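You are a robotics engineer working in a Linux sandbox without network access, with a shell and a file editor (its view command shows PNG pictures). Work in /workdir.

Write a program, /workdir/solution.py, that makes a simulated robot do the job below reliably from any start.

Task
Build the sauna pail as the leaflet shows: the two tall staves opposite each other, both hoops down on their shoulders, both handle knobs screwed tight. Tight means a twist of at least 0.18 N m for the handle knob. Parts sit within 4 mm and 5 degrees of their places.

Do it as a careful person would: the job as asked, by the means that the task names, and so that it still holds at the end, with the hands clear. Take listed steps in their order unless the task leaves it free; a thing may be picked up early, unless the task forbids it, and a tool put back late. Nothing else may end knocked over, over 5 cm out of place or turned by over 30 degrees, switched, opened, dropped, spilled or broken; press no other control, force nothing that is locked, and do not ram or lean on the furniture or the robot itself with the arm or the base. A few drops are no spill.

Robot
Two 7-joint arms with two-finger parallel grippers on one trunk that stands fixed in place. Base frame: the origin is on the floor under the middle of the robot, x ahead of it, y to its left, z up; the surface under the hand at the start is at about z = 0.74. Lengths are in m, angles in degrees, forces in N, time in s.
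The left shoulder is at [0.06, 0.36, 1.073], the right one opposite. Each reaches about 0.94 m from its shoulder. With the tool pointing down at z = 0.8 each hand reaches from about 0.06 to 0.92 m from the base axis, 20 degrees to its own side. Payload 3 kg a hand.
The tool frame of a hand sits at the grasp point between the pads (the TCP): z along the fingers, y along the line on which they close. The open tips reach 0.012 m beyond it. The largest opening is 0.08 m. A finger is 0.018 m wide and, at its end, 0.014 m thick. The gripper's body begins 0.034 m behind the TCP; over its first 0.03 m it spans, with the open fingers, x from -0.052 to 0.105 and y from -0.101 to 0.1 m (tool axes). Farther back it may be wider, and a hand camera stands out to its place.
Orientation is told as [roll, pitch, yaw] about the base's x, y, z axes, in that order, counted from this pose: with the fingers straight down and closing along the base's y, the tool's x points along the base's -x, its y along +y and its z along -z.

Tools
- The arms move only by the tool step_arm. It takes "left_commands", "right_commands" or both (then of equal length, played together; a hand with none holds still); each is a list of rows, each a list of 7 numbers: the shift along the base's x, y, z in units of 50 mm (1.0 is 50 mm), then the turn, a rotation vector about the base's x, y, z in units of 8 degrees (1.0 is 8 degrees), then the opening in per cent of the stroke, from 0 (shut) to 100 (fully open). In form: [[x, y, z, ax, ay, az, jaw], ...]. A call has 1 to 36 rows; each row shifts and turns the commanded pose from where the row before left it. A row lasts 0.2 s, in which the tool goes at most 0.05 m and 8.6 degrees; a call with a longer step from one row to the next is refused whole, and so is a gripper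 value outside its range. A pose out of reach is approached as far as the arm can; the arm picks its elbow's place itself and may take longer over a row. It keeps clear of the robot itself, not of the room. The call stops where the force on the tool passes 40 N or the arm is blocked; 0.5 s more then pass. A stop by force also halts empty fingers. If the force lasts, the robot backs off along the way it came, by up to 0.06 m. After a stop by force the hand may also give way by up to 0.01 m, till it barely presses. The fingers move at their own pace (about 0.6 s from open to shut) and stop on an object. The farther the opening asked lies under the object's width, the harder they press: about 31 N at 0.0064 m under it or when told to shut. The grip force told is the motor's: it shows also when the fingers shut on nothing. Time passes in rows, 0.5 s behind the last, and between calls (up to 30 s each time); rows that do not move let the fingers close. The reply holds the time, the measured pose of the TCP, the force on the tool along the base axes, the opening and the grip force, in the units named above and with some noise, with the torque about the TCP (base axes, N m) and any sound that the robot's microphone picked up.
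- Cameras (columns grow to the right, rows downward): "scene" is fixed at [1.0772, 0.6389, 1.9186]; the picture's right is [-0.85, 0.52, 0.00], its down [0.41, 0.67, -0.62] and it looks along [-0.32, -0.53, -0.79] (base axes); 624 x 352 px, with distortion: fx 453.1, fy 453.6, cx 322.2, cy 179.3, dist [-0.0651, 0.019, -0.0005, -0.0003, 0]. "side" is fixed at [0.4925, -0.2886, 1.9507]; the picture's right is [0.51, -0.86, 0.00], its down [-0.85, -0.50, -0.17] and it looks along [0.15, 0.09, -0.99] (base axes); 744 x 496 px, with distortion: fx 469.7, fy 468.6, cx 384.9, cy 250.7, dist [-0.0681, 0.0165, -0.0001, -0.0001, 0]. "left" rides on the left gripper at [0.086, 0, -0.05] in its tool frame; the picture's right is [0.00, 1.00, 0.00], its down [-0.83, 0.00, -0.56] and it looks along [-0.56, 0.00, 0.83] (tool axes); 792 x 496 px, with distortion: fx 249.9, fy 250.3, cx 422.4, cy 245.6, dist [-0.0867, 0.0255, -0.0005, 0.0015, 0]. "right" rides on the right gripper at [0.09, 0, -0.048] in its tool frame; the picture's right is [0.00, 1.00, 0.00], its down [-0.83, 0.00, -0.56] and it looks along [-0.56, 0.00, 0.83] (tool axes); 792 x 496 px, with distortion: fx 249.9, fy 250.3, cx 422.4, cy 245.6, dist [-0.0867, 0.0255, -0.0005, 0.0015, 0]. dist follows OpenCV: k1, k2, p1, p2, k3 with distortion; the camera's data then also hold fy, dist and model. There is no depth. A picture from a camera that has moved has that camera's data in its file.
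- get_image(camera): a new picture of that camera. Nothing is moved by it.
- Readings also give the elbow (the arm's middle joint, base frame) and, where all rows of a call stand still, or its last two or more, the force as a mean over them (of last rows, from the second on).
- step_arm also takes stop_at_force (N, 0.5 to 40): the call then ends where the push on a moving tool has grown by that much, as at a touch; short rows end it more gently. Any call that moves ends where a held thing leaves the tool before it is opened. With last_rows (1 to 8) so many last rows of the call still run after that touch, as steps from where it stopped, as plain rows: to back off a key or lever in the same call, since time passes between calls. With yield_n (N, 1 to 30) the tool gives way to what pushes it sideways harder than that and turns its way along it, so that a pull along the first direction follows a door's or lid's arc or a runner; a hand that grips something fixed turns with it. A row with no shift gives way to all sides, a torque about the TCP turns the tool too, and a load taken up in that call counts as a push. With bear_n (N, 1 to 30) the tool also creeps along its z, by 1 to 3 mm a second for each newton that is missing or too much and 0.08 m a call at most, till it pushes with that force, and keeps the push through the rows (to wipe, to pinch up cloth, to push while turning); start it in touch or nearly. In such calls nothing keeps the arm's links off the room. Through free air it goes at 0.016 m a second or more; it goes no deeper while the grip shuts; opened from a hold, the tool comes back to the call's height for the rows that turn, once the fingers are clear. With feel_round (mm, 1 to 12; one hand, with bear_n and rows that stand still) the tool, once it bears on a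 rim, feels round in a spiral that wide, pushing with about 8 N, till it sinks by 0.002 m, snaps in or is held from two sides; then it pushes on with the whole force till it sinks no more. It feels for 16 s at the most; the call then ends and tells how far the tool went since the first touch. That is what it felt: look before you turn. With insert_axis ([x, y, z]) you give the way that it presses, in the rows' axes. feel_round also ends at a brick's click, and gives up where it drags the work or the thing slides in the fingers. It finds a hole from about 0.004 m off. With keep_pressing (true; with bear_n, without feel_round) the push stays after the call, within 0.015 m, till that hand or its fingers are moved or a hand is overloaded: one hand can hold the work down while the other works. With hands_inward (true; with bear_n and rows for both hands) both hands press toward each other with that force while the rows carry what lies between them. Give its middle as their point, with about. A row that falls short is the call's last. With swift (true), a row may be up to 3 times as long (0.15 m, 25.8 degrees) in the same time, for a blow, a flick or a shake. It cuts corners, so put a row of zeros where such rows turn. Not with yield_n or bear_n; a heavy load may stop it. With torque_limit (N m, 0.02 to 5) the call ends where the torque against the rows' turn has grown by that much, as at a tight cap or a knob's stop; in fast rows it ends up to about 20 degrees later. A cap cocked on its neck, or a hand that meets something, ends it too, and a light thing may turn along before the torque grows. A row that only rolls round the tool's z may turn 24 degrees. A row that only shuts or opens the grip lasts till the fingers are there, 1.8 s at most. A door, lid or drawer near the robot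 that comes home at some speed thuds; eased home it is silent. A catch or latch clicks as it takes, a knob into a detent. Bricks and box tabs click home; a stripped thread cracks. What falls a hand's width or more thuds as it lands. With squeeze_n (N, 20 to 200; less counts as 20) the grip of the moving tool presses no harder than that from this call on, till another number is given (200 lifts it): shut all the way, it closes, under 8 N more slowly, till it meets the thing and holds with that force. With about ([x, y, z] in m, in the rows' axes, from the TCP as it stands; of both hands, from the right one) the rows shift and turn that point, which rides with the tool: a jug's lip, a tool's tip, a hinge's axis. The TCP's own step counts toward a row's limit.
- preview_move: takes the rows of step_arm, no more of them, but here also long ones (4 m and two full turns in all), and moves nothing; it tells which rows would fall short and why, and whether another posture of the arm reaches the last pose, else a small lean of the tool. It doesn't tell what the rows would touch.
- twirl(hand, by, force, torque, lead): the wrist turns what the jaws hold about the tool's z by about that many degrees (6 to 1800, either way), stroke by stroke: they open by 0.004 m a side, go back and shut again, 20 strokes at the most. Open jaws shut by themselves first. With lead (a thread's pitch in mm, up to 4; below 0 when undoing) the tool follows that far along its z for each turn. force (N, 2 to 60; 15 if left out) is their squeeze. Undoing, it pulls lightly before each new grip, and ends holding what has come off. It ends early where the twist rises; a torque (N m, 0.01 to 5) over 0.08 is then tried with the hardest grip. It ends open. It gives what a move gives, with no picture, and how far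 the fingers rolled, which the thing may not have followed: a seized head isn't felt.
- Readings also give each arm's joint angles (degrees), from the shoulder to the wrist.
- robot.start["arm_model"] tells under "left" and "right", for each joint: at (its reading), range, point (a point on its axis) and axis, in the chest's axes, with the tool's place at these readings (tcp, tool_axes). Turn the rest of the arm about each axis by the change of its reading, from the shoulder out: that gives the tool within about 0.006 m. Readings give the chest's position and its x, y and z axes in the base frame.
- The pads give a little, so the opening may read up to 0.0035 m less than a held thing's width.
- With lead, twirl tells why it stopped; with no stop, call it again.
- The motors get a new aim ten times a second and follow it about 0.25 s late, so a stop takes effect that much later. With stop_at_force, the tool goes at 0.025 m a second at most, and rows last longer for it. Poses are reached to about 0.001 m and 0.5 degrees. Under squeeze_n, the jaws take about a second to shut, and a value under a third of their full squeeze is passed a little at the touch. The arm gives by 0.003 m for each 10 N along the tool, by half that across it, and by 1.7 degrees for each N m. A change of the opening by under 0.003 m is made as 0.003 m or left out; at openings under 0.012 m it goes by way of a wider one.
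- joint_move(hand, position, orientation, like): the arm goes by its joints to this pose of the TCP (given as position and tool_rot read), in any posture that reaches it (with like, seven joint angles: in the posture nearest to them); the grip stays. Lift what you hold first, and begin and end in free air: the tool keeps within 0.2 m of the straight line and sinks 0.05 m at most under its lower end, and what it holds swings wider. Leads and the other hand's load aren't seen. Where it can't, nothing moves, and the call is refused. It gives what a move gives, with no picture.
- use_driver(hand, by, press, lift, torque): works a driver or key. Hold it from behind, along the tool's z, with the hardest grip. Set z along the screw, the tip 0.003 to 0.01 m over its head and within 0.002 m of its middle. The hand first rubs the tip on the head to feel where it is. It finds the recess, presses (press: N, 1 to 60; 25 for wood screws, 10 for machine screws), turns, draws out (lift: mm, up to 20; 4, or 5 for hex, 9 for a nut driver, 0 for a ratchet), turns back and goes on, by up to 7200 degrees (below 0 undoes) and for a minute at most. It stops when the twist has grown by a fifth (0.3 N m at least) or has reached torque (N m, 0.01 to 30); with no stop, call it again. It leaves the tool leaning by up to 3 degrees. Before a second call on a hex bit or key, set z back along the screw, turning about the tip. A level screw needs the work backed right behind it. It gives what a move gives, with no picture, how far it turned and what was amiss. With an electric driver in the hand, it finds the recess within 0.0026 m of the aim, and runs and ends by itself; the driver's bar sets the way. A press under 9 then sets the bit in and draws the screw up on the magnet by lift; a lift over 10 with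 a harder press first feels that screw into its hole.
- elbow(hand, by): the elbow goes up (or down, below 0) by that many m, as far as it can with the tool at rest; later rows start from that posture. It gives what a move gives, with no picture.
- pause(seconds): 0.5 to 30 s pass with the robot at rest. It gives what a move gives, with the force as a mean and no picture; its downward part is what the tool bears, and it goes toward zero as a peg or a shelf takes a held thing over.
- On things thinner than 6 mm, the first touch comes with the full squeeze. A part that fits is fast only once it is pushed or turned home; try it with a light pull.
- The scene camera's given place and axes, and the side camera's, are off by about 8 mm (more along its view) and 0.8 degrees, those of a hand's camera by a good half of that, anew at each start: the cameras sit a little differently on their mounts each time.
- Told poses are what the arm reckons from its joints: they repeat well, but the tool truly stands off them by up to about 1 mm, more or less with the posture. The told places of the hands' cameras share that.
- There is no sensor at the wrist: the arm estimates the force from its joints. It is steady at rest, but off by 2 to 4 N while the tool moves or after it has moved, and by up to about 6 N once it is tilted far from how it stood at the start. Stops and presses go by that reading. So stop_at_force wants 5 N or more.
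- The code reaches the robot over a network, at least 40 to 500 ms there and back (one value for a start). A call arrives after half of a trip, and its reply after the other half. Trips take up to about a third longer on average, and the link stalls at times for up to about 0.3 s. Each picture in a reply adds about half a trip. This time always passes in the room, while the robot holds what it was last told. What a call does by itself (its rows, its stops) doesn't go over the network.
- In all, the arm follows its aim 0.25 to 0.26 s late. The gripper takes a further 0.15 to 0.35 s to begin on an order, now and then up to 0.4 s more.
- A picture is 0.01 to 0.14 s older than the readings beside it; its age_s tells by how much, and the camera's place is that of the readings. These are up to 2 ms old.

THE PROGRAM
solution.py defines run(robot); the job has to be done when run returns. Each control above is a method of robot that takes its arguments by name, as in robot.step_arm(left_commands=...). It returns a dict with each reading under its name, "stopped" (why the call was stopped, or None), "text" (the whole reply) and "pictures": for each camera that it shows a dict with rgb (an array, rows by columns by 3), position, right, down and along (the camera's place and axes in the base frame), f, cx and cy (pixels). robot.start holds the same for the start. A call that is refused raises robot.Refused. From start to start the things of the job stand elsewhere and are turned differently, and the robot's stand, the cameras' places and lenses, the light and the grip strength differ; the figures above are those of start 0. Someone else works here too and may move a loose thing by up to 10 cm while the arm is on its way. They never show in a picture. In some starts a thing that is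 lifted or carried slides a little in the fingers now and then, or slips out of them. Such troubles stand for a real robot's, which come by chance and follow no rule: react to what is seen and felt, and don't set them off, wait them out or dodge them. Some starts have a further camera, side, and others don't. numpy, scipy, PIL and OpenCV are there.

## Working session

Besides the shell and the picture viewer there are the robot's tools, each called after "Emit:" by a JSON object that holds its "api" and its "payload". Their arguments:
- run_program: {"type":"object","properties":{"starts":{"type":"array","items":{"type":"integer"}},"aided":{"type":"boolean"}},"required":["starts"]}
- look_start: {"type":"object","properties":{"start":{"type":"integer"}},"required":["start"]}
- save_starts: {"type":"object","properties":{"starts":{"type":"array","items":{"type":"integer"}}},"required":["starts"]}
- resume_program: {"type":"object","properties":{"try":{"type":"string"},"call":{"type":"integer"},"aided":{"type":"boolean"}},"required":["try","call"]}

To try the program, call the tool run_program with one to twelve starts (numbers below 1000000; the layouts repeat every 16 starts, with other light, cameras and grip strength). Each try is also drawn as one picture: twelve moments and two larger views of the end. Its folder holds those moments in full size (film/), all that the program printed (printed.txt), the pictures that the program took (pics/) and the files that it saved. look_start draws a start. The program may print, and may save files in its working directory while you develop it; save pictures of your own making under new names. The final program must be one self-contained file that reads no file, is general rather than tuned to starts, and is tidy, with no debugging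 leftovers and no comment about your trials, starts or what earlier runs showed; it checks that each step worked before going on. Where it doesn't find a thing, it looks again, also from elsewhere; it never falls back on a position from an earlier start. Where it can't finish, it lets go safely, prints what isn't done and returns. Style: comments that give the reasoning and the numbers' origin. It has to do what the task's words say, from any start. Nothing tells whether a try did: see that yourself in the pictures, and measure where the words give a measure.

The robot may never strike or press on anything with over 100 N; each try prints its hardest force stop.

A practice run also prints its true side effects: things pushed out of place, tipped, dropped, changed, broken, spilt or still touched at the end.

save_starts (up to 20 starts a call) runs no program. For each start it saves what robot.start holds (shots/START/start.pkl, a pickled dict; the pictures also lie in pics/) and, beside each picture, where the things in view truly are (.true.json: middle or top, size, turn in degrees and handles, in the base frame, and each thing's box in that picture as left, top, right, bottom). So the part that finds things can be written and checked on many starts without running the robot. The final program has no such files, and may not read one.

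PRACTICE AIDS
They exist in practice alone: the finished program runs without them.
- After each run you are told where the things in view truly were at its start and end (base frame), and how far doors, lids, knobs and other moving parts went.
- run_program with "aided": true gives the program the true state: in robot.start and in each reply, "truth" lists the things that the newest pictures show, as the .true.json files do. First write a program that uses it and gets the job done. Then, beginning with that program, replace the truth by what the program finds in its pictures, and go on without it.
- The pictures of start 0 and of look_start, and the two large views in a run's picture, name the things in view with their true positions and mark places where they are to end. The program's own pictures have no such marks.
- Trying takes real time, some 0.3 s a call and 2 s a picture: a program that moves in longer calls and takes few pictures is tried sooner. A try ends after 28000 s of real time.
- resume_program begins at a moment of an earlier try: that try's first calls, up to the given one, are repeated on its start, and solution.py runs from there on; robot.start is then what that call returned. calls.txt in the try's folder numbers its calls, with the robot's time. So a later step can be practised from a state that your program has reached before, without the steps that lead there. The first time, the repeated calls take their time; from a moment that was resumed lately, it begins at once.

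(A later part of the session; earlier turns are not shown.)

```bash
cd /workdir; cat dev/src/40_arm.py
```

```text
# ------------------------------------------------------------------ the arms

class Trouble(Exception):
    """A step did not go as it should."""


Posture = namedtuple("Posture", "last_joint swivel stretch elbow ahead bodies")
# Lengths of a row, which lasts 0.2 s. The arm stops 0.25 s late and gives 3 mm for each 10 N,
# so at the NEAR pace even a rigid thing met by surprise takes less than 100 N.
FREE, NEAR, FINE = 0.04, 0.014, 0.005
ROW_TURN = 8.0
STROKE = 0.08
EMPTY = 0.001  # an opening of half the thinnest wall


def coordinates(pose, near_yaw):
    """A tool's position, yaw, lean and roll, with the yaw within half a turn of the given one."""
    yaw, lean, roll = tool_angles(pose)
    return np.r_[pose[:3, 3], near_yaw + wrap(yaw - near_yaw), lean, roll]


def pose_at(point):
    return tool(point[:3], *point[3:])


def line(start, end, pace, turn=ROW_TURN):
    """The coordinates for each row on the straight way from the start's to the end's."""
    change = end - start
    rows = max(np.linalg.norm(change[:3]) / pace, np.hypot(abs(change[3]) + abs(change[5]), change[4]) / turn)
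    # It sets off and arrives gently, since the arm lags behind its aim and would cut corners.
    steps = np.array([0.3, 0.7] + [1] * (int(rows) - 1) + [0.7, 0.3] if rows >= 1 else [0.5, 0.5])
    return list(start + np.outer(np.cumsum(steps) / steps.sum(), change)) if rows > 0.01 else []


class Arm:
    def __init__(self, robot, name):
        self.robot, self.name = robot, name
        self.held = self.lost = self.grip = None
        self.grasp = None  # the held thing's pose in the tool frame, as it was taken or as it last slid
        self.in_sight = False  # whether the last picture agreed with that
        self.source = self.target = None  # the held thing's places: where it was, where it is to go
        self.opening = STROKE
        self.calibrated = False
        self.mount = np.eye(4)  # how the camera truly sits, counted from its told place
        self.read(robot.start)
        self.camera = inverse(self.pose) @ camera_pose(robot.start["pictures"][name])

        model = robot.start["arm_model"][name]
        chest = frame(robot.start["chest position"])
        chest[:3, :3] = np.transpose(robot.start["chest axes"])
        points, axes = np.array(model["point"]), np.array(model["axis"])
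        tool_axes = np.array(model["tool_axes"])
        shoulder, elbow, wrist = points[[0, 3, 4]]
        self.shoulder = carry(chest, shoulder)
        self.upper_arm, self.forearm = np.linalg.norm(elbow - shoulder), np.linalg.norm(wrist - elbow)
        self.crook = np.arccos(abs(axes[4] @ unit(elbow - wrist)))  # the elbow lies off the forearm's axis
        # Where the wrist's centre lies in the tool frame, for each value of the last joint.
        self.sense = np.sign(axes[6] @ tool_axes[2])
        self.last_joint = np.arange(model["range"][6][0] + 5, model["range"][6][1] - 4, 2.0)
        turns = np.outer(-self.sense * (self.last_joint - model["at"][6]), UP)
        self.wrists = Rotation.from_rotvec(turns, degrees=True).apply(tool_axes @ (wrist - model["tcp"]))

    def read(self, reply):
        roll, pitch, yaw = reply[self.name + "_tool_rot"]
        self.pose = tool(reply[self.name + "_position"], yaw, pitch, roll)
        self.width = reply[self.name + "_gripper_width"]
        self.twist = reply[self.name + "_moment"][2]
        self.joints = reply[self.name + "_joint angles"]
        self.elbow = np.array(reply[self.name + "_elbow"])
        return reply

    @property
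    def position(self):
        return self.pose[:3, 3]

    @property
    def here(self):
        return coordinates(self.pose, 0)

    def posture(self, pose, last_joint=None):
        """How the arm would stand for this tool pose with the elbow as high as it can be, or None.
        Where either end of the last joint's range would do, a rough value for it tells which."""
        back = -pose[:3, 2]
        wrist = carry(pose, self.wrists)
        inward = unit((self.wrists * (1, 1, 0)) @ pose[:3, :3].T)
        stretch = np.linalg.norm(self.shoulder - wrist, axis=1)
        home = unit(self.shoulder - wrist)
        corner = np.arccos(np.clip((stretch ** 2 + self.forearm ** 2 - self.upper_arm ** 2)
                                   / (2 * stretch * self.forearm), -1, 1))
        # The forearm's axis lies on a cone round the line to the shoulder, and square to joint 6.
        a, b = (home * inward).sum(axis=1), home @ back
        meet = np.cos(corner + self.crook) / np.hypot(a, b)
        rise = np.arctan2(b, a) + np.arccos(np.clip(meet, -1, 1))
        axis = np.cos(rise)[:, None] * inward + np.sin(rise)[:, None] * back
        bulge, top = (unit(v - (v * home).sum(axis=1)[:, None] * home) for v in (axis, UP))
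        swivel = np.degrees(np.arccos(np.clip((bulge * top).sum(axis=1), -1, 1)))
        # 7 mm short of the straight arm; joint 6 ends at a rise of -89 and 123 degrees.
        valid = (stretch < self.upper_arm + self.forearm - 0.007) & (meet < 0.995) & (rise > -1.4) & (rise < 2.0)
        valid &= (swivel < 60) & (last_joint is None or np.abs(self.last_joint - last_joint) < 150)
        if not valid.any():
            return None
        k = np.argmin(np.where(valid, swivel, np.inf))
        # The arm likes to ease its last joint by swivelling the elbow, so its links need room for that too.
        near = valid & (swivel < swivel[k] + 20) & (np.abs(self.last_joint - self.last_joint[k]) <= 45)
        eased = np.argmin(np.where(near, np.abs(self.last_joint - self.last_joint.mean()), np.inf))
        links = []
        for n in (k, eased):
            hinge = np.cross(back, -inward[n])
            for shape, x in ((WRIST, -inward[n]), (FOREARM, axis[n])):
                link = frame(wrist[n])
                link[:3, :3] = np.array([x, hinge, np.cross(x, hinge)]).T
                links.append((shape, link))
        elbow = wrist[k] + self.forearm * (np.cos(corner[k]) * home[k] + np.sin(corner[k]) * bulge[k])
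        return Posture(self.last_joint[k], swivel[k], stretch[k], elbow, (self.shoulder - elbow) @ unit(home[k] * (1, 1, 0)), links)

    def postures(self, poses):
        """A posture for each pose, all with the last joint at the same end of its range, or None."""
        free = list(itertools.takewhile(bool, map(self.posture, poses)))
        if len(free) < len(poses):
            return None
        joints = [posture.last_joint for posture in free]
        if np.ptp(joints) < 150:
            return free
        ends = [[self.posture(pose, end) for pose in poses] for end in (min(joints), max(joints))]
        return min(filter(all, ends), key=lambda postures: max(p.swivel for p in postures), default=None)

    @staticmethod
    def hand_bodies(pose, opening):
        return [(HAND, pose)] + [(FINGER, pose @ frame(yaw=side) @ frame((0, opening / 2, 0))) for side in (0, 180)]

    def path(self, legs):
        """Straight lines through (pose, pace) pairs, each with the shorter turn."""
        points = [self.here]
        for pose, pace in legs:
            points += line(points[-1], coordinates(pose, points[-1][3]), pace)
        return points

    def rows(self, path):
        """Rows for step_arm along a path that begins where the tool is."""
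        poses = [pose_at(point) for point in path]
        return [[*map(float, (b[:3, 3] - a[:3, 3]) / 0.05),
                 *map(float, Rotation.from_matrix(b[:3, :3] @ a[:3, :3].T).as_rotvec(degrees=True) / 8),
                 100 * self.opening / STROKE] for a, b in zip(poses, poses[1:])]

    def step(self, rows, **options):
        """Plays the rows and tells why they stopped short, if they did."""
        for k in range(0, len(rows), 36):
            reply = self.read(self.robot.step_arm(**{self.name + "_commands": rows[k:k + 36]}, **options))
            if self.held is not None and (self.width < EMPTY or "left the tool" in str(reply["stopped"])):
                self.lose()
            if reply["stopped"]:
                return reply["stopped"]
        return None

    def lose(self):
        self.lost, self.held = self.held, None
        self.lost.place = Place(on_table(self.lost.pose))
        raise Trouble(f"the {self.lost.name} is not in the fingers")

    def still(self, count):
        return [[0] * 6 + [100 * self.opening / STROKE]] * count

    def move(self, path, rest=0):
        """A move through free air."""
        stopped = self.step(self.rows(path) + self.still(rest))
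        if stopped:
            raise Trouble(f"the {self.name} arm was stopped: {stopped}")
        shift, turn = apart(self.pose, pose_at(path[-1]))
        if shift > 0.008 or turn > 5:
            self.ease(path[-1])
            raise Trouble(f"the {self.name} arm fell short")

    def go(self, *legs, rest=0):
        self.move(self.path(legs), rest)

    def touch(self, *poses, force=8):
        """A slow move that ends early on contact: as a rule at twice the force reading's error."""
        path = self.path([(pose, FINE) for pose in poses])
        if not self.step(self.rows(path), stop_at_force=force):
            self.ease(path[-1])

    def ease(self, aim):
        """An arm that is held up short of its aim keeps pushing, and later rows would count from the aim."""
        rest = self.position - aim[:3]
        if np.linalg.norm(rest) > 0.004:
            self.step(self.rows([aim] + line(aim, np.r_[self.position, aim[3:]], NEAR)))

    def set_opening(self, opening):
        self.opening = opening
        self.step(self.still(2))

    def look(self):
        picture = self.robot.get_image(camera=self.name)["pictures"][self.name]
        self.pose = camera_pose(picture) @ inverse(self.camera)  # the newest reading of the tool
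        return View(picture, self)
```

```bash
cd /workdir; cat dev/src/50_bench.py
```

```text
# ------------------------------------------------------------------ the bench
# What is known of the things, and the skills that all steps share: travel, look, pick and place.

Grip = namedtuple("Grip", "pose width opening cost")  # the pose is the tool's, in the thing's frame
Sight = namedtuple("Sight", "local share count evidence")  # a pose in the fingers, and how a picture bears it out
# Shares of matched outline: for a thing where it is expected, and for one where it could be
# mistaken, as a bar that is shifted along itself, whose long edges still match.
SURE, CERTAIN = 0.65, 0.78
FEW = 15  # samples: with fewer in sight, a picture tells nothing of a thing
CLEAR = 0.016  # kept round the hand and its load on the way
SNUG = 0.003  # the least gap between the hand and what it works beside
CEILING = 1.25
# The upper arm stands upright with the elbow 0.0825 m ahead of the shoulder. Each time that it passes
# there, the shoulder may swing round to its limit, so the ways keep the elbow further out if they can.
UPRIGHT_ARM = 0.11
# Flat pads fix a held thing but for sliding along them and turning about the closing line.
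# A tall stave that has slid down to its round stud can turn about that as well.
IN_HAND = spread((1, 2, 1), (0.7, 1, 0.3))
SWUNG = spread((2, 2, 2), (0.7, 8, 0.3))
BY_THE_STUD = spread((1, 2, 1), (2, 0.5, 3))
LEANING = spread((0.3, 0.3, 0.5), (0.6, 0.6, 0.7))  # a tenon's play in its slot
STUCK = spread((3, 3, 5), (5, 5, 5))
SETTLED = spread((0.5, 0.5, 0.5), (0.05, 0.05, 0.2))
# Aims (x, y, yaw) for a part that catches: the same once more, about one clearance to each side, then farther.
NUDGES = [(0, 0, 0), (0, 0, 0), (0.0012, 0, 0.7), (-0.0012, 0, -0.7), (0, 0.0012, -0.7), (0, -0.0012, 0.7),
          (0.003, 0, 0), (-0.003, 0, 0), (0, 0.003, 0), (0, -0.003, 0)]
OVERVIEW = [(0.6, -0.45, 0), (0.7, -0.2, -70), (0.6, 0.05, 10), (0.7, -0.2, 100)]  # x, y, yaw: they cover the table
# What a thing is made of, the yaws for the rough search, and the turns that only the edges tell apart.
HALF_TURN = range(0, 180, 4)
APPEARANCE = {BOTTOM: (WARM, [0], (0, -10, 10, -20, -30)), RACK: (WARM, HALF_TURN, (0, 180)), LINER: (BLACK, [0], [0]),
              WIDE_HOOP: (WARM, HALF_TURN, [0]), NARROW_HOOP: (WARM, HALF_TURN, [0]), BAR: (WARM, HALF_TURN, [0]),
              KNOB: (WARM, [0], (0, 20, 40))}


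class Bench:
    def __init__(self, robot):
        self.robot = robot
        self.left, self.right = Arm(robot, "left"), Arm(robot, "right")
        self.things = []
        self.top = None  # the cells of GRID that are bare table but for the things

    def group(self, thing):
        return [thing] + [t for t in self.things if t.parent is thing]

    def room(self, without=()):
        return Room(t for t in self.things if t not in without)

    # -------------------------------------------------------------- keeping clear

    @staticmethod
    def gaps(arm, pose, posture, opening, room, load=None):
        """Free space from the arm and its load to each thing and, last, to the table."""
        bodies = arm.hand_bodies(pose, opening) + posture.bodies
        if load is not None:
            bodies.append((load.shape, pose @ load.local))
        return np.r_[room.gaps(bodies), min(carry(p, s.corners)[:, 2].min() for s, p in bodies) - TABLE]

    def column(self, arm, pose, opening, room, rise):
        """As gaps, for the hand coming down to a pose from `rise` above it, and what that costs:
        a swivelled elbow, an arm near its full stretch. It has to keep 3 mm of reach for corrections."""
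        poses = [backed(pose, height) for height in np.linspace(0, rise, 2 + int(rise / 0.06))]
        postures = arm.postures(poses)
        if postures is None or max(p.stretch for p in postures) > arm.upper_arm + arm.forearm - 0.01:
            return None, np.inf
        gaps = np.min([self.gaps(arm, *pair, opening, room) for pair in zip(poses, postures)], axis=0)
        return gaps, max((p.swivel / 30) ** 2 + max(0, p.stretch - 0.69) / 0.02 for p in postures)

    def effort(self, arm, pose, grip, room, rise=0.05):
        """What it costs to have the hand at this grip on a thing at that pose; infinite if it can't be."""
        gaps, cost = self.column(arm, pose @ grip.pose, grip.opening, room, rise)
        if gaps is None or gaps[:-1].min() < SNUG or gaps[-1] < 0.0005:
            return np.inf
        return cost + grip.cost + SNUG / gaps[:-1].min()

    def route(self, arm, goal):
        """A path to a tool pose: straight up, across, straight down; the shortest one that is clear.
        The hand turns the way round that its last joint has room for."""
        room, opening = self.room([arm.held]), arm.width if arm.held else max(arm.width, arm.opening)
        first, arrival = arm.here, arm.postures([goal, shifted(goal, 0.11 * UP)]) or arm.postures([goal])
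        if arrival is None:
            raise Trouble(f"the {arm.name} arm does not reach so far")
        last = coordinates(goal, first[3] + arm.sense * (arm.joints[6] - arrival[0].last_joint))

        def posture(point):
            return arm.posture(pose_at(point), arm.joints[6] - arm.sense * (point[3] - first[3]))

        def clear(point, ahead=-1):
            # Close to its ends the way is taken slowly, and may pass nearer.
            least = min(CLEAR, *(0.006 + np.linalg.norm((point - p)[:2]) / 4 for p in (first, last)))
            stand = posture(point)
            return stand and stand.ahead > ahead and self.gaps(arm, pose_at(point), stand, opening, room, arm.held).min() >= least

        def raised(point, z):
            higher = (np.r_[point[:2], height, point[3:]] for height in np.arange(z, point[2], -0.005))
            return next(filter(posture, higher), point)

        # A way may bend once, at any stage of the hand's turn. It costs the rows that it takes.
        ways, bends = [], [np.zeros(3)] + [size * heading(a) for a in range(0, 360, 45) for size in (0.07, 0.14)]
        for z in np.arange(min(first[2], last[2]), CEILING, 0.015):
            start, end = raised(first, z), raised(last, z)
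            if clear(start) and clear(end):
                spots, turns = np.hsplit(np.linspace(start, end, 3), 2)
                vias = [[np.r_[spot + bend, turn]] for spot, bend, turn in itertools.product(spots, bends, turns)]
                # A long turn may have to be made about the flange, where the arm reaches with the hand any way round.
                hub = arm.shoulder + 0.6 * unit((spots[1] - arm.shoulder) * (1, 1, 0))
                for via in [[], *vias, [np.r_[(hub + 0.2 * pose_at(p)[:3, 2])[:2], p[2:]] for p in np.linspace(start, end, 6)]]:
                    points = [start, *via, end]
                    rows = np.linalg.norm(np.diff(points, axis=0) / np.repeat([FREE, ROW_TURN], 3), axis=1)
                    ways.append(((start[2] + end[2]) / NEAR + rows.sum() + 3 * len(via), points))
        for _, points in sorted(ways, key=lambda way: way[0]):
            legs = list(zip(points, points[1:]))
            samples = [point for a, b in legs for point in line(a, b, 0.02, 10)]
            ahead = min(UPRIGHT_ARM, posture(points[0]).ahead, posture(points[-1]).ahead) - 0.01
            if clear(points[1], ahead) and all(clear(point, ahead) for k in (3, 1, 0, 2) for point in samples[k::4]):
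                across = [point for a, b in legs for point in line(a, b, FREE)]
                return [first] + line(first, points[0], NEAR) + across + line(points[-1], last, NEAR)
        raise Trouble(f"no clear way for the {arm.name} arm")

    def travel(self, arm, goal):
        arm.move(self.route(arm, goal), rest=1)
        # The arm swivels its elbow down to get round its joints' limits, and leaves it there.
        posture = arm.posture(arm.pose, arm.joints[6])
        if posture is not None and arm.elbow[2] < posture.elbow[2] - 0.015:
            arm.read(self.robot.elbow(hand=arm.name, by=float(posture.elbow[2] - arm.elbow[2])))

    def park(self, arm):
        """Off to the arm's own side, high above everything on the table."""
        pose = tool((0.6, np.copysign(0.63, arm.shoulder[1]), 1.11))
        if apart(arm.pose, pose)[0] > 0.02:
            self.travel(arm, pose)

    # -------------------------------------------------------------- looking

    def shown(self, thing, views):
        """Whether the pictures show the thing, and what rests on it, at its present pose."""
        share, count = match(self.group(thing), views, self.things)
        return count >= FEW and share >= (CERTAIN if thing.shape is BAR else SURE)

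    def track(self, thing, views, freedom=STANDING, reach=0.004, start=None):
        """Corrects the thing's pose, if the pictures show it near where it is thought to be. The fit
        sets out from what is known without it, level on the table, so that errors don't add up."""
        before = thing.pose
        thing.pose = on_table(before) if start is None else start
        fit(thing, views, self.things, freedom, reach)
        if self.shown(thing, views):
            return True
        thing.pose = before
        return False

    def search(self, thing, views, freedom=STANDING):
        """Looks all over the table for a thing, in whatever turn."""
        before, group = thing.pose, self.group(thing)
        others = [t for t in self.things if t not in group]
        material, yaws, turns = APPEARANCE[thing.shape]
        best = SURE if len(group) > 1 else CERTAIN, None
        for pose in candidates(group, views, material, yaws, others):
            for turn in turns:
                thing.pose = frame(pose[:3, 3], turn) @ frame(-pose[:3, 3]) @ pose
                fit(thing, views, others + group, freedom, reach=0.008)
                share, count = match(group, views, others + group)
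                if count >= FEW and share > best[0] and Room(others).gaps([(thing.shape, thing.pose)]).min(initial=1) > -0.003:
                    best = share, thing.pose
        thing.pose = before if best[1] is None else best[1]
        return best[1] is not None

    def viewpoint(self, arm, target, yaw, lean, height):
        """A tool pose over the target, or as near to that as the arm can safely get."""
        inward = unit((arm.shoulder - target) * (1, 1, 0))
        for rise, back in sorted(itertools.product(np.arange(0, 0.25, 0.05), repeat=2), key=sum):
            pose = tool(target + back * inward + (height + rise) * UP, yaw, lean)
            gaps, cost = self.column(arm, pose, STROKE, self.room([arm.held]), 0.05)
            if cost < 1 and gaps.min() >= 0.025:
                return pose
        return None

    def views_of(self, arm, target, angles, height, back=0.0):
        """Pictures with the hand at each (yaw, lean), over the target or `back` from it on the camera's side."""
        views = []
        for yaw, lean in angles:
            pose = self.viewpoint(arm, target - back * heading(yaw), yaw, lean, height)
            if pose is not None:
                self.travel(arm, pose)
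                views.append(arm.look())
        return views

    def confirm(self, arm, thing, views):
        """Makes sure of a thing's place before the hand comes nearer. If someone has moved it, it
        is sought, and the step has to be planned anew."""
        before, pose = thing.pose, arm.pose
        if not self.track(thing, views):
            found = self.search(thing, views) or self.seek(arm, thing)
            shift, turn = apart(before, thing.pose)
            if not found or shift > TOLERANCE or turn > 2:
                raise Trouble(f"the {thing.name} is not where it was")
            self.travel(arm, pose)  # it was only out of the camera's sight

    def seek(self, arm, thing):
        """Looks for a thing from high over its last place, and then over the whole table."""
        views = []
        for x, y, yaw in [(*thing.position[:2], 0), (*thing.position[:2], 90), *OVERVIEW]:
            views += self.views_of(arm, np.array([x, y, TABLE]), [(yaw, 0)], 0.3)
            if views and (self.track(thing, views) or self.search(thing, views)):
                return True
        return False

    def sits(self, thing, seat, views):
        """Whether the pictures show the thing on that seat, or stuck on its way down to it. It is
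        put where they show it, or else on the seat."""
        thing.place = seat
        self.track(seat.parent, views)
        best = CERTAIN, None
        for rise in np.arange(0, 0.07, 0.008):
            thing.pose = shifted(seat.pose, rise * UP)
            fit(thing, views, self.things, STUCK if rise else LEANING, 0.008 if rise else 0.003)
            share, count = match([thing], views, self.things)
            say('sits', thing.name, round(rise, 3), f'{share:.2f} n={count:.0f}', delta(seat.pose, thing.pose))
            if count >= FEW and share >= SURE and thing.rests_on(seat):
                thing.place = seat
                return True
            if count >= FEW and share > best[0]:
                best = share, thing.place
        thing.place = best[1] or seat
        return best[1] is not None

    def follow(self, arm, view):
        """Corrects the pose of the held thing in the fingers."""
        thing, pivot, before = arm.held, upright(arm.pose), arm.held.local
        stave = thing.shape in (SHORT, TALL)
        usual = BY_THE_STUD if arm.width < arm.grip.width - 0.003 else IN_HAND

        def trial(grasp, slide=0, swing=0, freedom=usual, reach=0.004):
            thing.pose = pivot @ frame((0, 0, slide), pitch=swing) @ inverse(pivot) @ arm.pose @ grasp
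            fit(thing, [view], self.things, freedom, reach, pivot)
            share, count = match([thing], [view], self.things)
            return Sight(thing.local, share, count, count * (2 * share - 1) + (3 * view.ledges(thing, self.things) if stave else 0))

        def better(sight, others):
            other = max(others, key=lambda other: other.evidence)
            if other.share >= SURE and other.evidence > sight.evidence + FEW:
                sight, arm.grasp = other, other.local
            return sight

        seen = trial(arm.grasp)
        if stave:
            # Its long edges look the same when it has slid along them, so the few ledges count threefold.
            seen = better(seen, (trial(inverse(arm.grip.pose), slide) for slide in np.arange(0, 0.049, 0.003)))
        if seen.count >= FEW and seen.share < CERTAIN:
            seen = better(seen, (trial(arm.grasp, slide, swing, np.maximum(usual, SWUNG), 0.006)
                                 for swing in (0, -7, 7, -15, 15) for slide in ([0] if stave else (0, 0.005, 0.01))))
        arm.in_sight = seen.count < FEW or seen.share >= SURE  # the pail hides what goes down beside it
        thing.local = seen.local if seen.local is arm.grasp or seen.count >= FEW and arm.in_sight else before

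    # -------------------------------------------------------------- handling

    def pick(self, arm, thing, grip, target, lift=0.05):
        """Hovers over the thing, looks once more, takes it, lifts it clear and sees how it hangs."""
        top = carry(thing.pose, thing.shape.corners)[:, 2].max()
        rise = max(0.0, top - (thing.pose @ grip.pose)[2, 3]) + 0.035  # the fingertips stay 20 mm over it
        arm.opening = grip.opening
        self.travel(arm, shifted(thing.pose @ grip.pose, rise * UP))
        self.confirm(arm, thing.parent or thing, [arm.look()])
        pose = thing.pose @ grip.pose
        arm.go((shifted(pose, rise * UP), NEAR), (pose, 0.01))
        arm.set_opening(0.0)
        arm.held, arm.grip, arm.grasp, arm.source, arm.target = thing, grip, inverse(grip.pose), thing.place, target
        thing.place = Place(arm.grasp, arm)
        if arm.width < EMPTY or abs(arm.width - grip.width) > 0.003:
            arm.lose()
        arm.go((shifted(pose, lift * UP), NEAR), rest=1)
        self.watch(arm, target)

    def release(self, arm, place):
        arm.held.place, arm.held = place, None
        arm.set_opening(arm.grip.opening)

    @staticmethod
    def holding(arm, seat, offset=(0, 0, 0), yaw=0):
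        """The tool pose that puts the held thing at that offset from a seat."""
        return seat.pose @ frame(offset, yaw) @ inverse(arm.held.local)

    def suits(self, arm, seat):
        """Whether the thing can be seated as it now sits in the fingers. A knob has to lie on the wrist's axis."""
        grip = arm.grip._replace(pose=inverse(arm.grasp))
        slide, swing = apart(grip.pose, arm.grip.pose)
        if slide < 0.002 and swing < 2:
            return arm.in_sight
        return arm.in_sight and arm.held.shape is not KNOB and self.effort(arm, seat.pose, grip, self.room([arm.held])) < np.inf

    def watch(self, arm, seat):
        """Looks at the held thing on its way to a seat, and gives the picture."""
        view = arm.look()
        self.follow(arm, view)
        if seat is not arm.source and not self.suits(arm, seat):
            raise Trouble(f"the {arm.held.name} has slid in the fingers")
        return view

    def lower(self, arm, seat, stops, surveyed=False):
        """Brings the held thing down onto a seat and lets go. It looks at each stop, which is an
        offset from the seat, and then goes exactly over the next one before it sinks. A thing
        that catches may just tilt in the fingers, unfelt, so the picture has to show it down.
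        It shows the thing and the seat together, so that most errors of the camera cancel."""
        thing, base = arm.held, seat.parent

        def look():
            views = [self.watch(arm, seat)]
            if not surveyed:
                self.track(base, views, SETTLED, reach=0.002, start=base.pose)

        self.travel(arm, self.holding(arm, seat, stops[0]))
        views = [self.watch(arm, seat)]
        if not surveyed:
            self.confirm(arm, base, views)
        for here, there in zip(stops, stops[1:] + [(0, 0, -0.003)]):
            for x, y, yaw in NUDGES:
                above, below = (self.holding(arm, seat, (there[0] + x, there[1] + y, z), yaw) for z in (here[2], there[2]))
                arm.touch(above, below)
                if thing.shape in (SHORT, TALL) and 0.002 < thing.excess(seat) < TENON - 0.0025:
                    arm.touch(below, force=20)  # the tenon has entered, but binds
                look()
                say('excess', thing.name, round(1e3 * thing.excess(seat), 1), 'of', round(1e3 * there[2]), delta(seat.pose, thing.pose))
                if thing.excess(seat) < max(there[2] + 0.005, TOLERANCE):
                    break
                back = max(0.002, self.holding(arm, seat, here)[2, 3] - arm.position[2])
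                arm.go((shifted(arm.pose, back * UP), FINE), rest=1)
                look()
            else:
                raise Trouble(f"the {thing.name} is caught")
        self.release(arm, seat)

    def put_down(self, arm, place):
        """Sets the held thing on the table, and sees where it has come to rest."""
        thing = arm.held
        self.travel(arm, shifted(self.holding(arm, place), 0.03 * UP))
        self.follow(arm, arm.look())
        arm.touch(shifted(self.holding(arm, place), -0.002 * UP))
        self.release(arm, place)
        arm.go((backed(arm.pose, 0.04), NEAR), rest=1)
        self.track(thing, [arm.look()], reach=0.01)

    def free_places(self, thing, turns=(0,), pitch=0.025, despite=()):
        """Poses for a thing between the others on the table, those nearest to its own first."""
        room, here = self.room([*self.group(thing), *despite]), on_table(thing.pose)
        shifts = pitch * np.arange(-16, 17)
        for x, y, turn in sorted(itertools.product(shifts, shifts, turns), key=lambda p: np.linalg.norm((p[0], p[1], p[2] / 900))):
            pose = frame(here[:3, 3] + (x, y, 0), yaw_of(here) + turn)
            cells = (carry(pose, thing.shape.skin)[None, :, :2] - GRID[0, 0]) / CELL
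            if sample(self.top, cells[..., ::-1]).all() and room.gaps([(thing.shape, pose)]).min() > 0.012:
                yield pose
```

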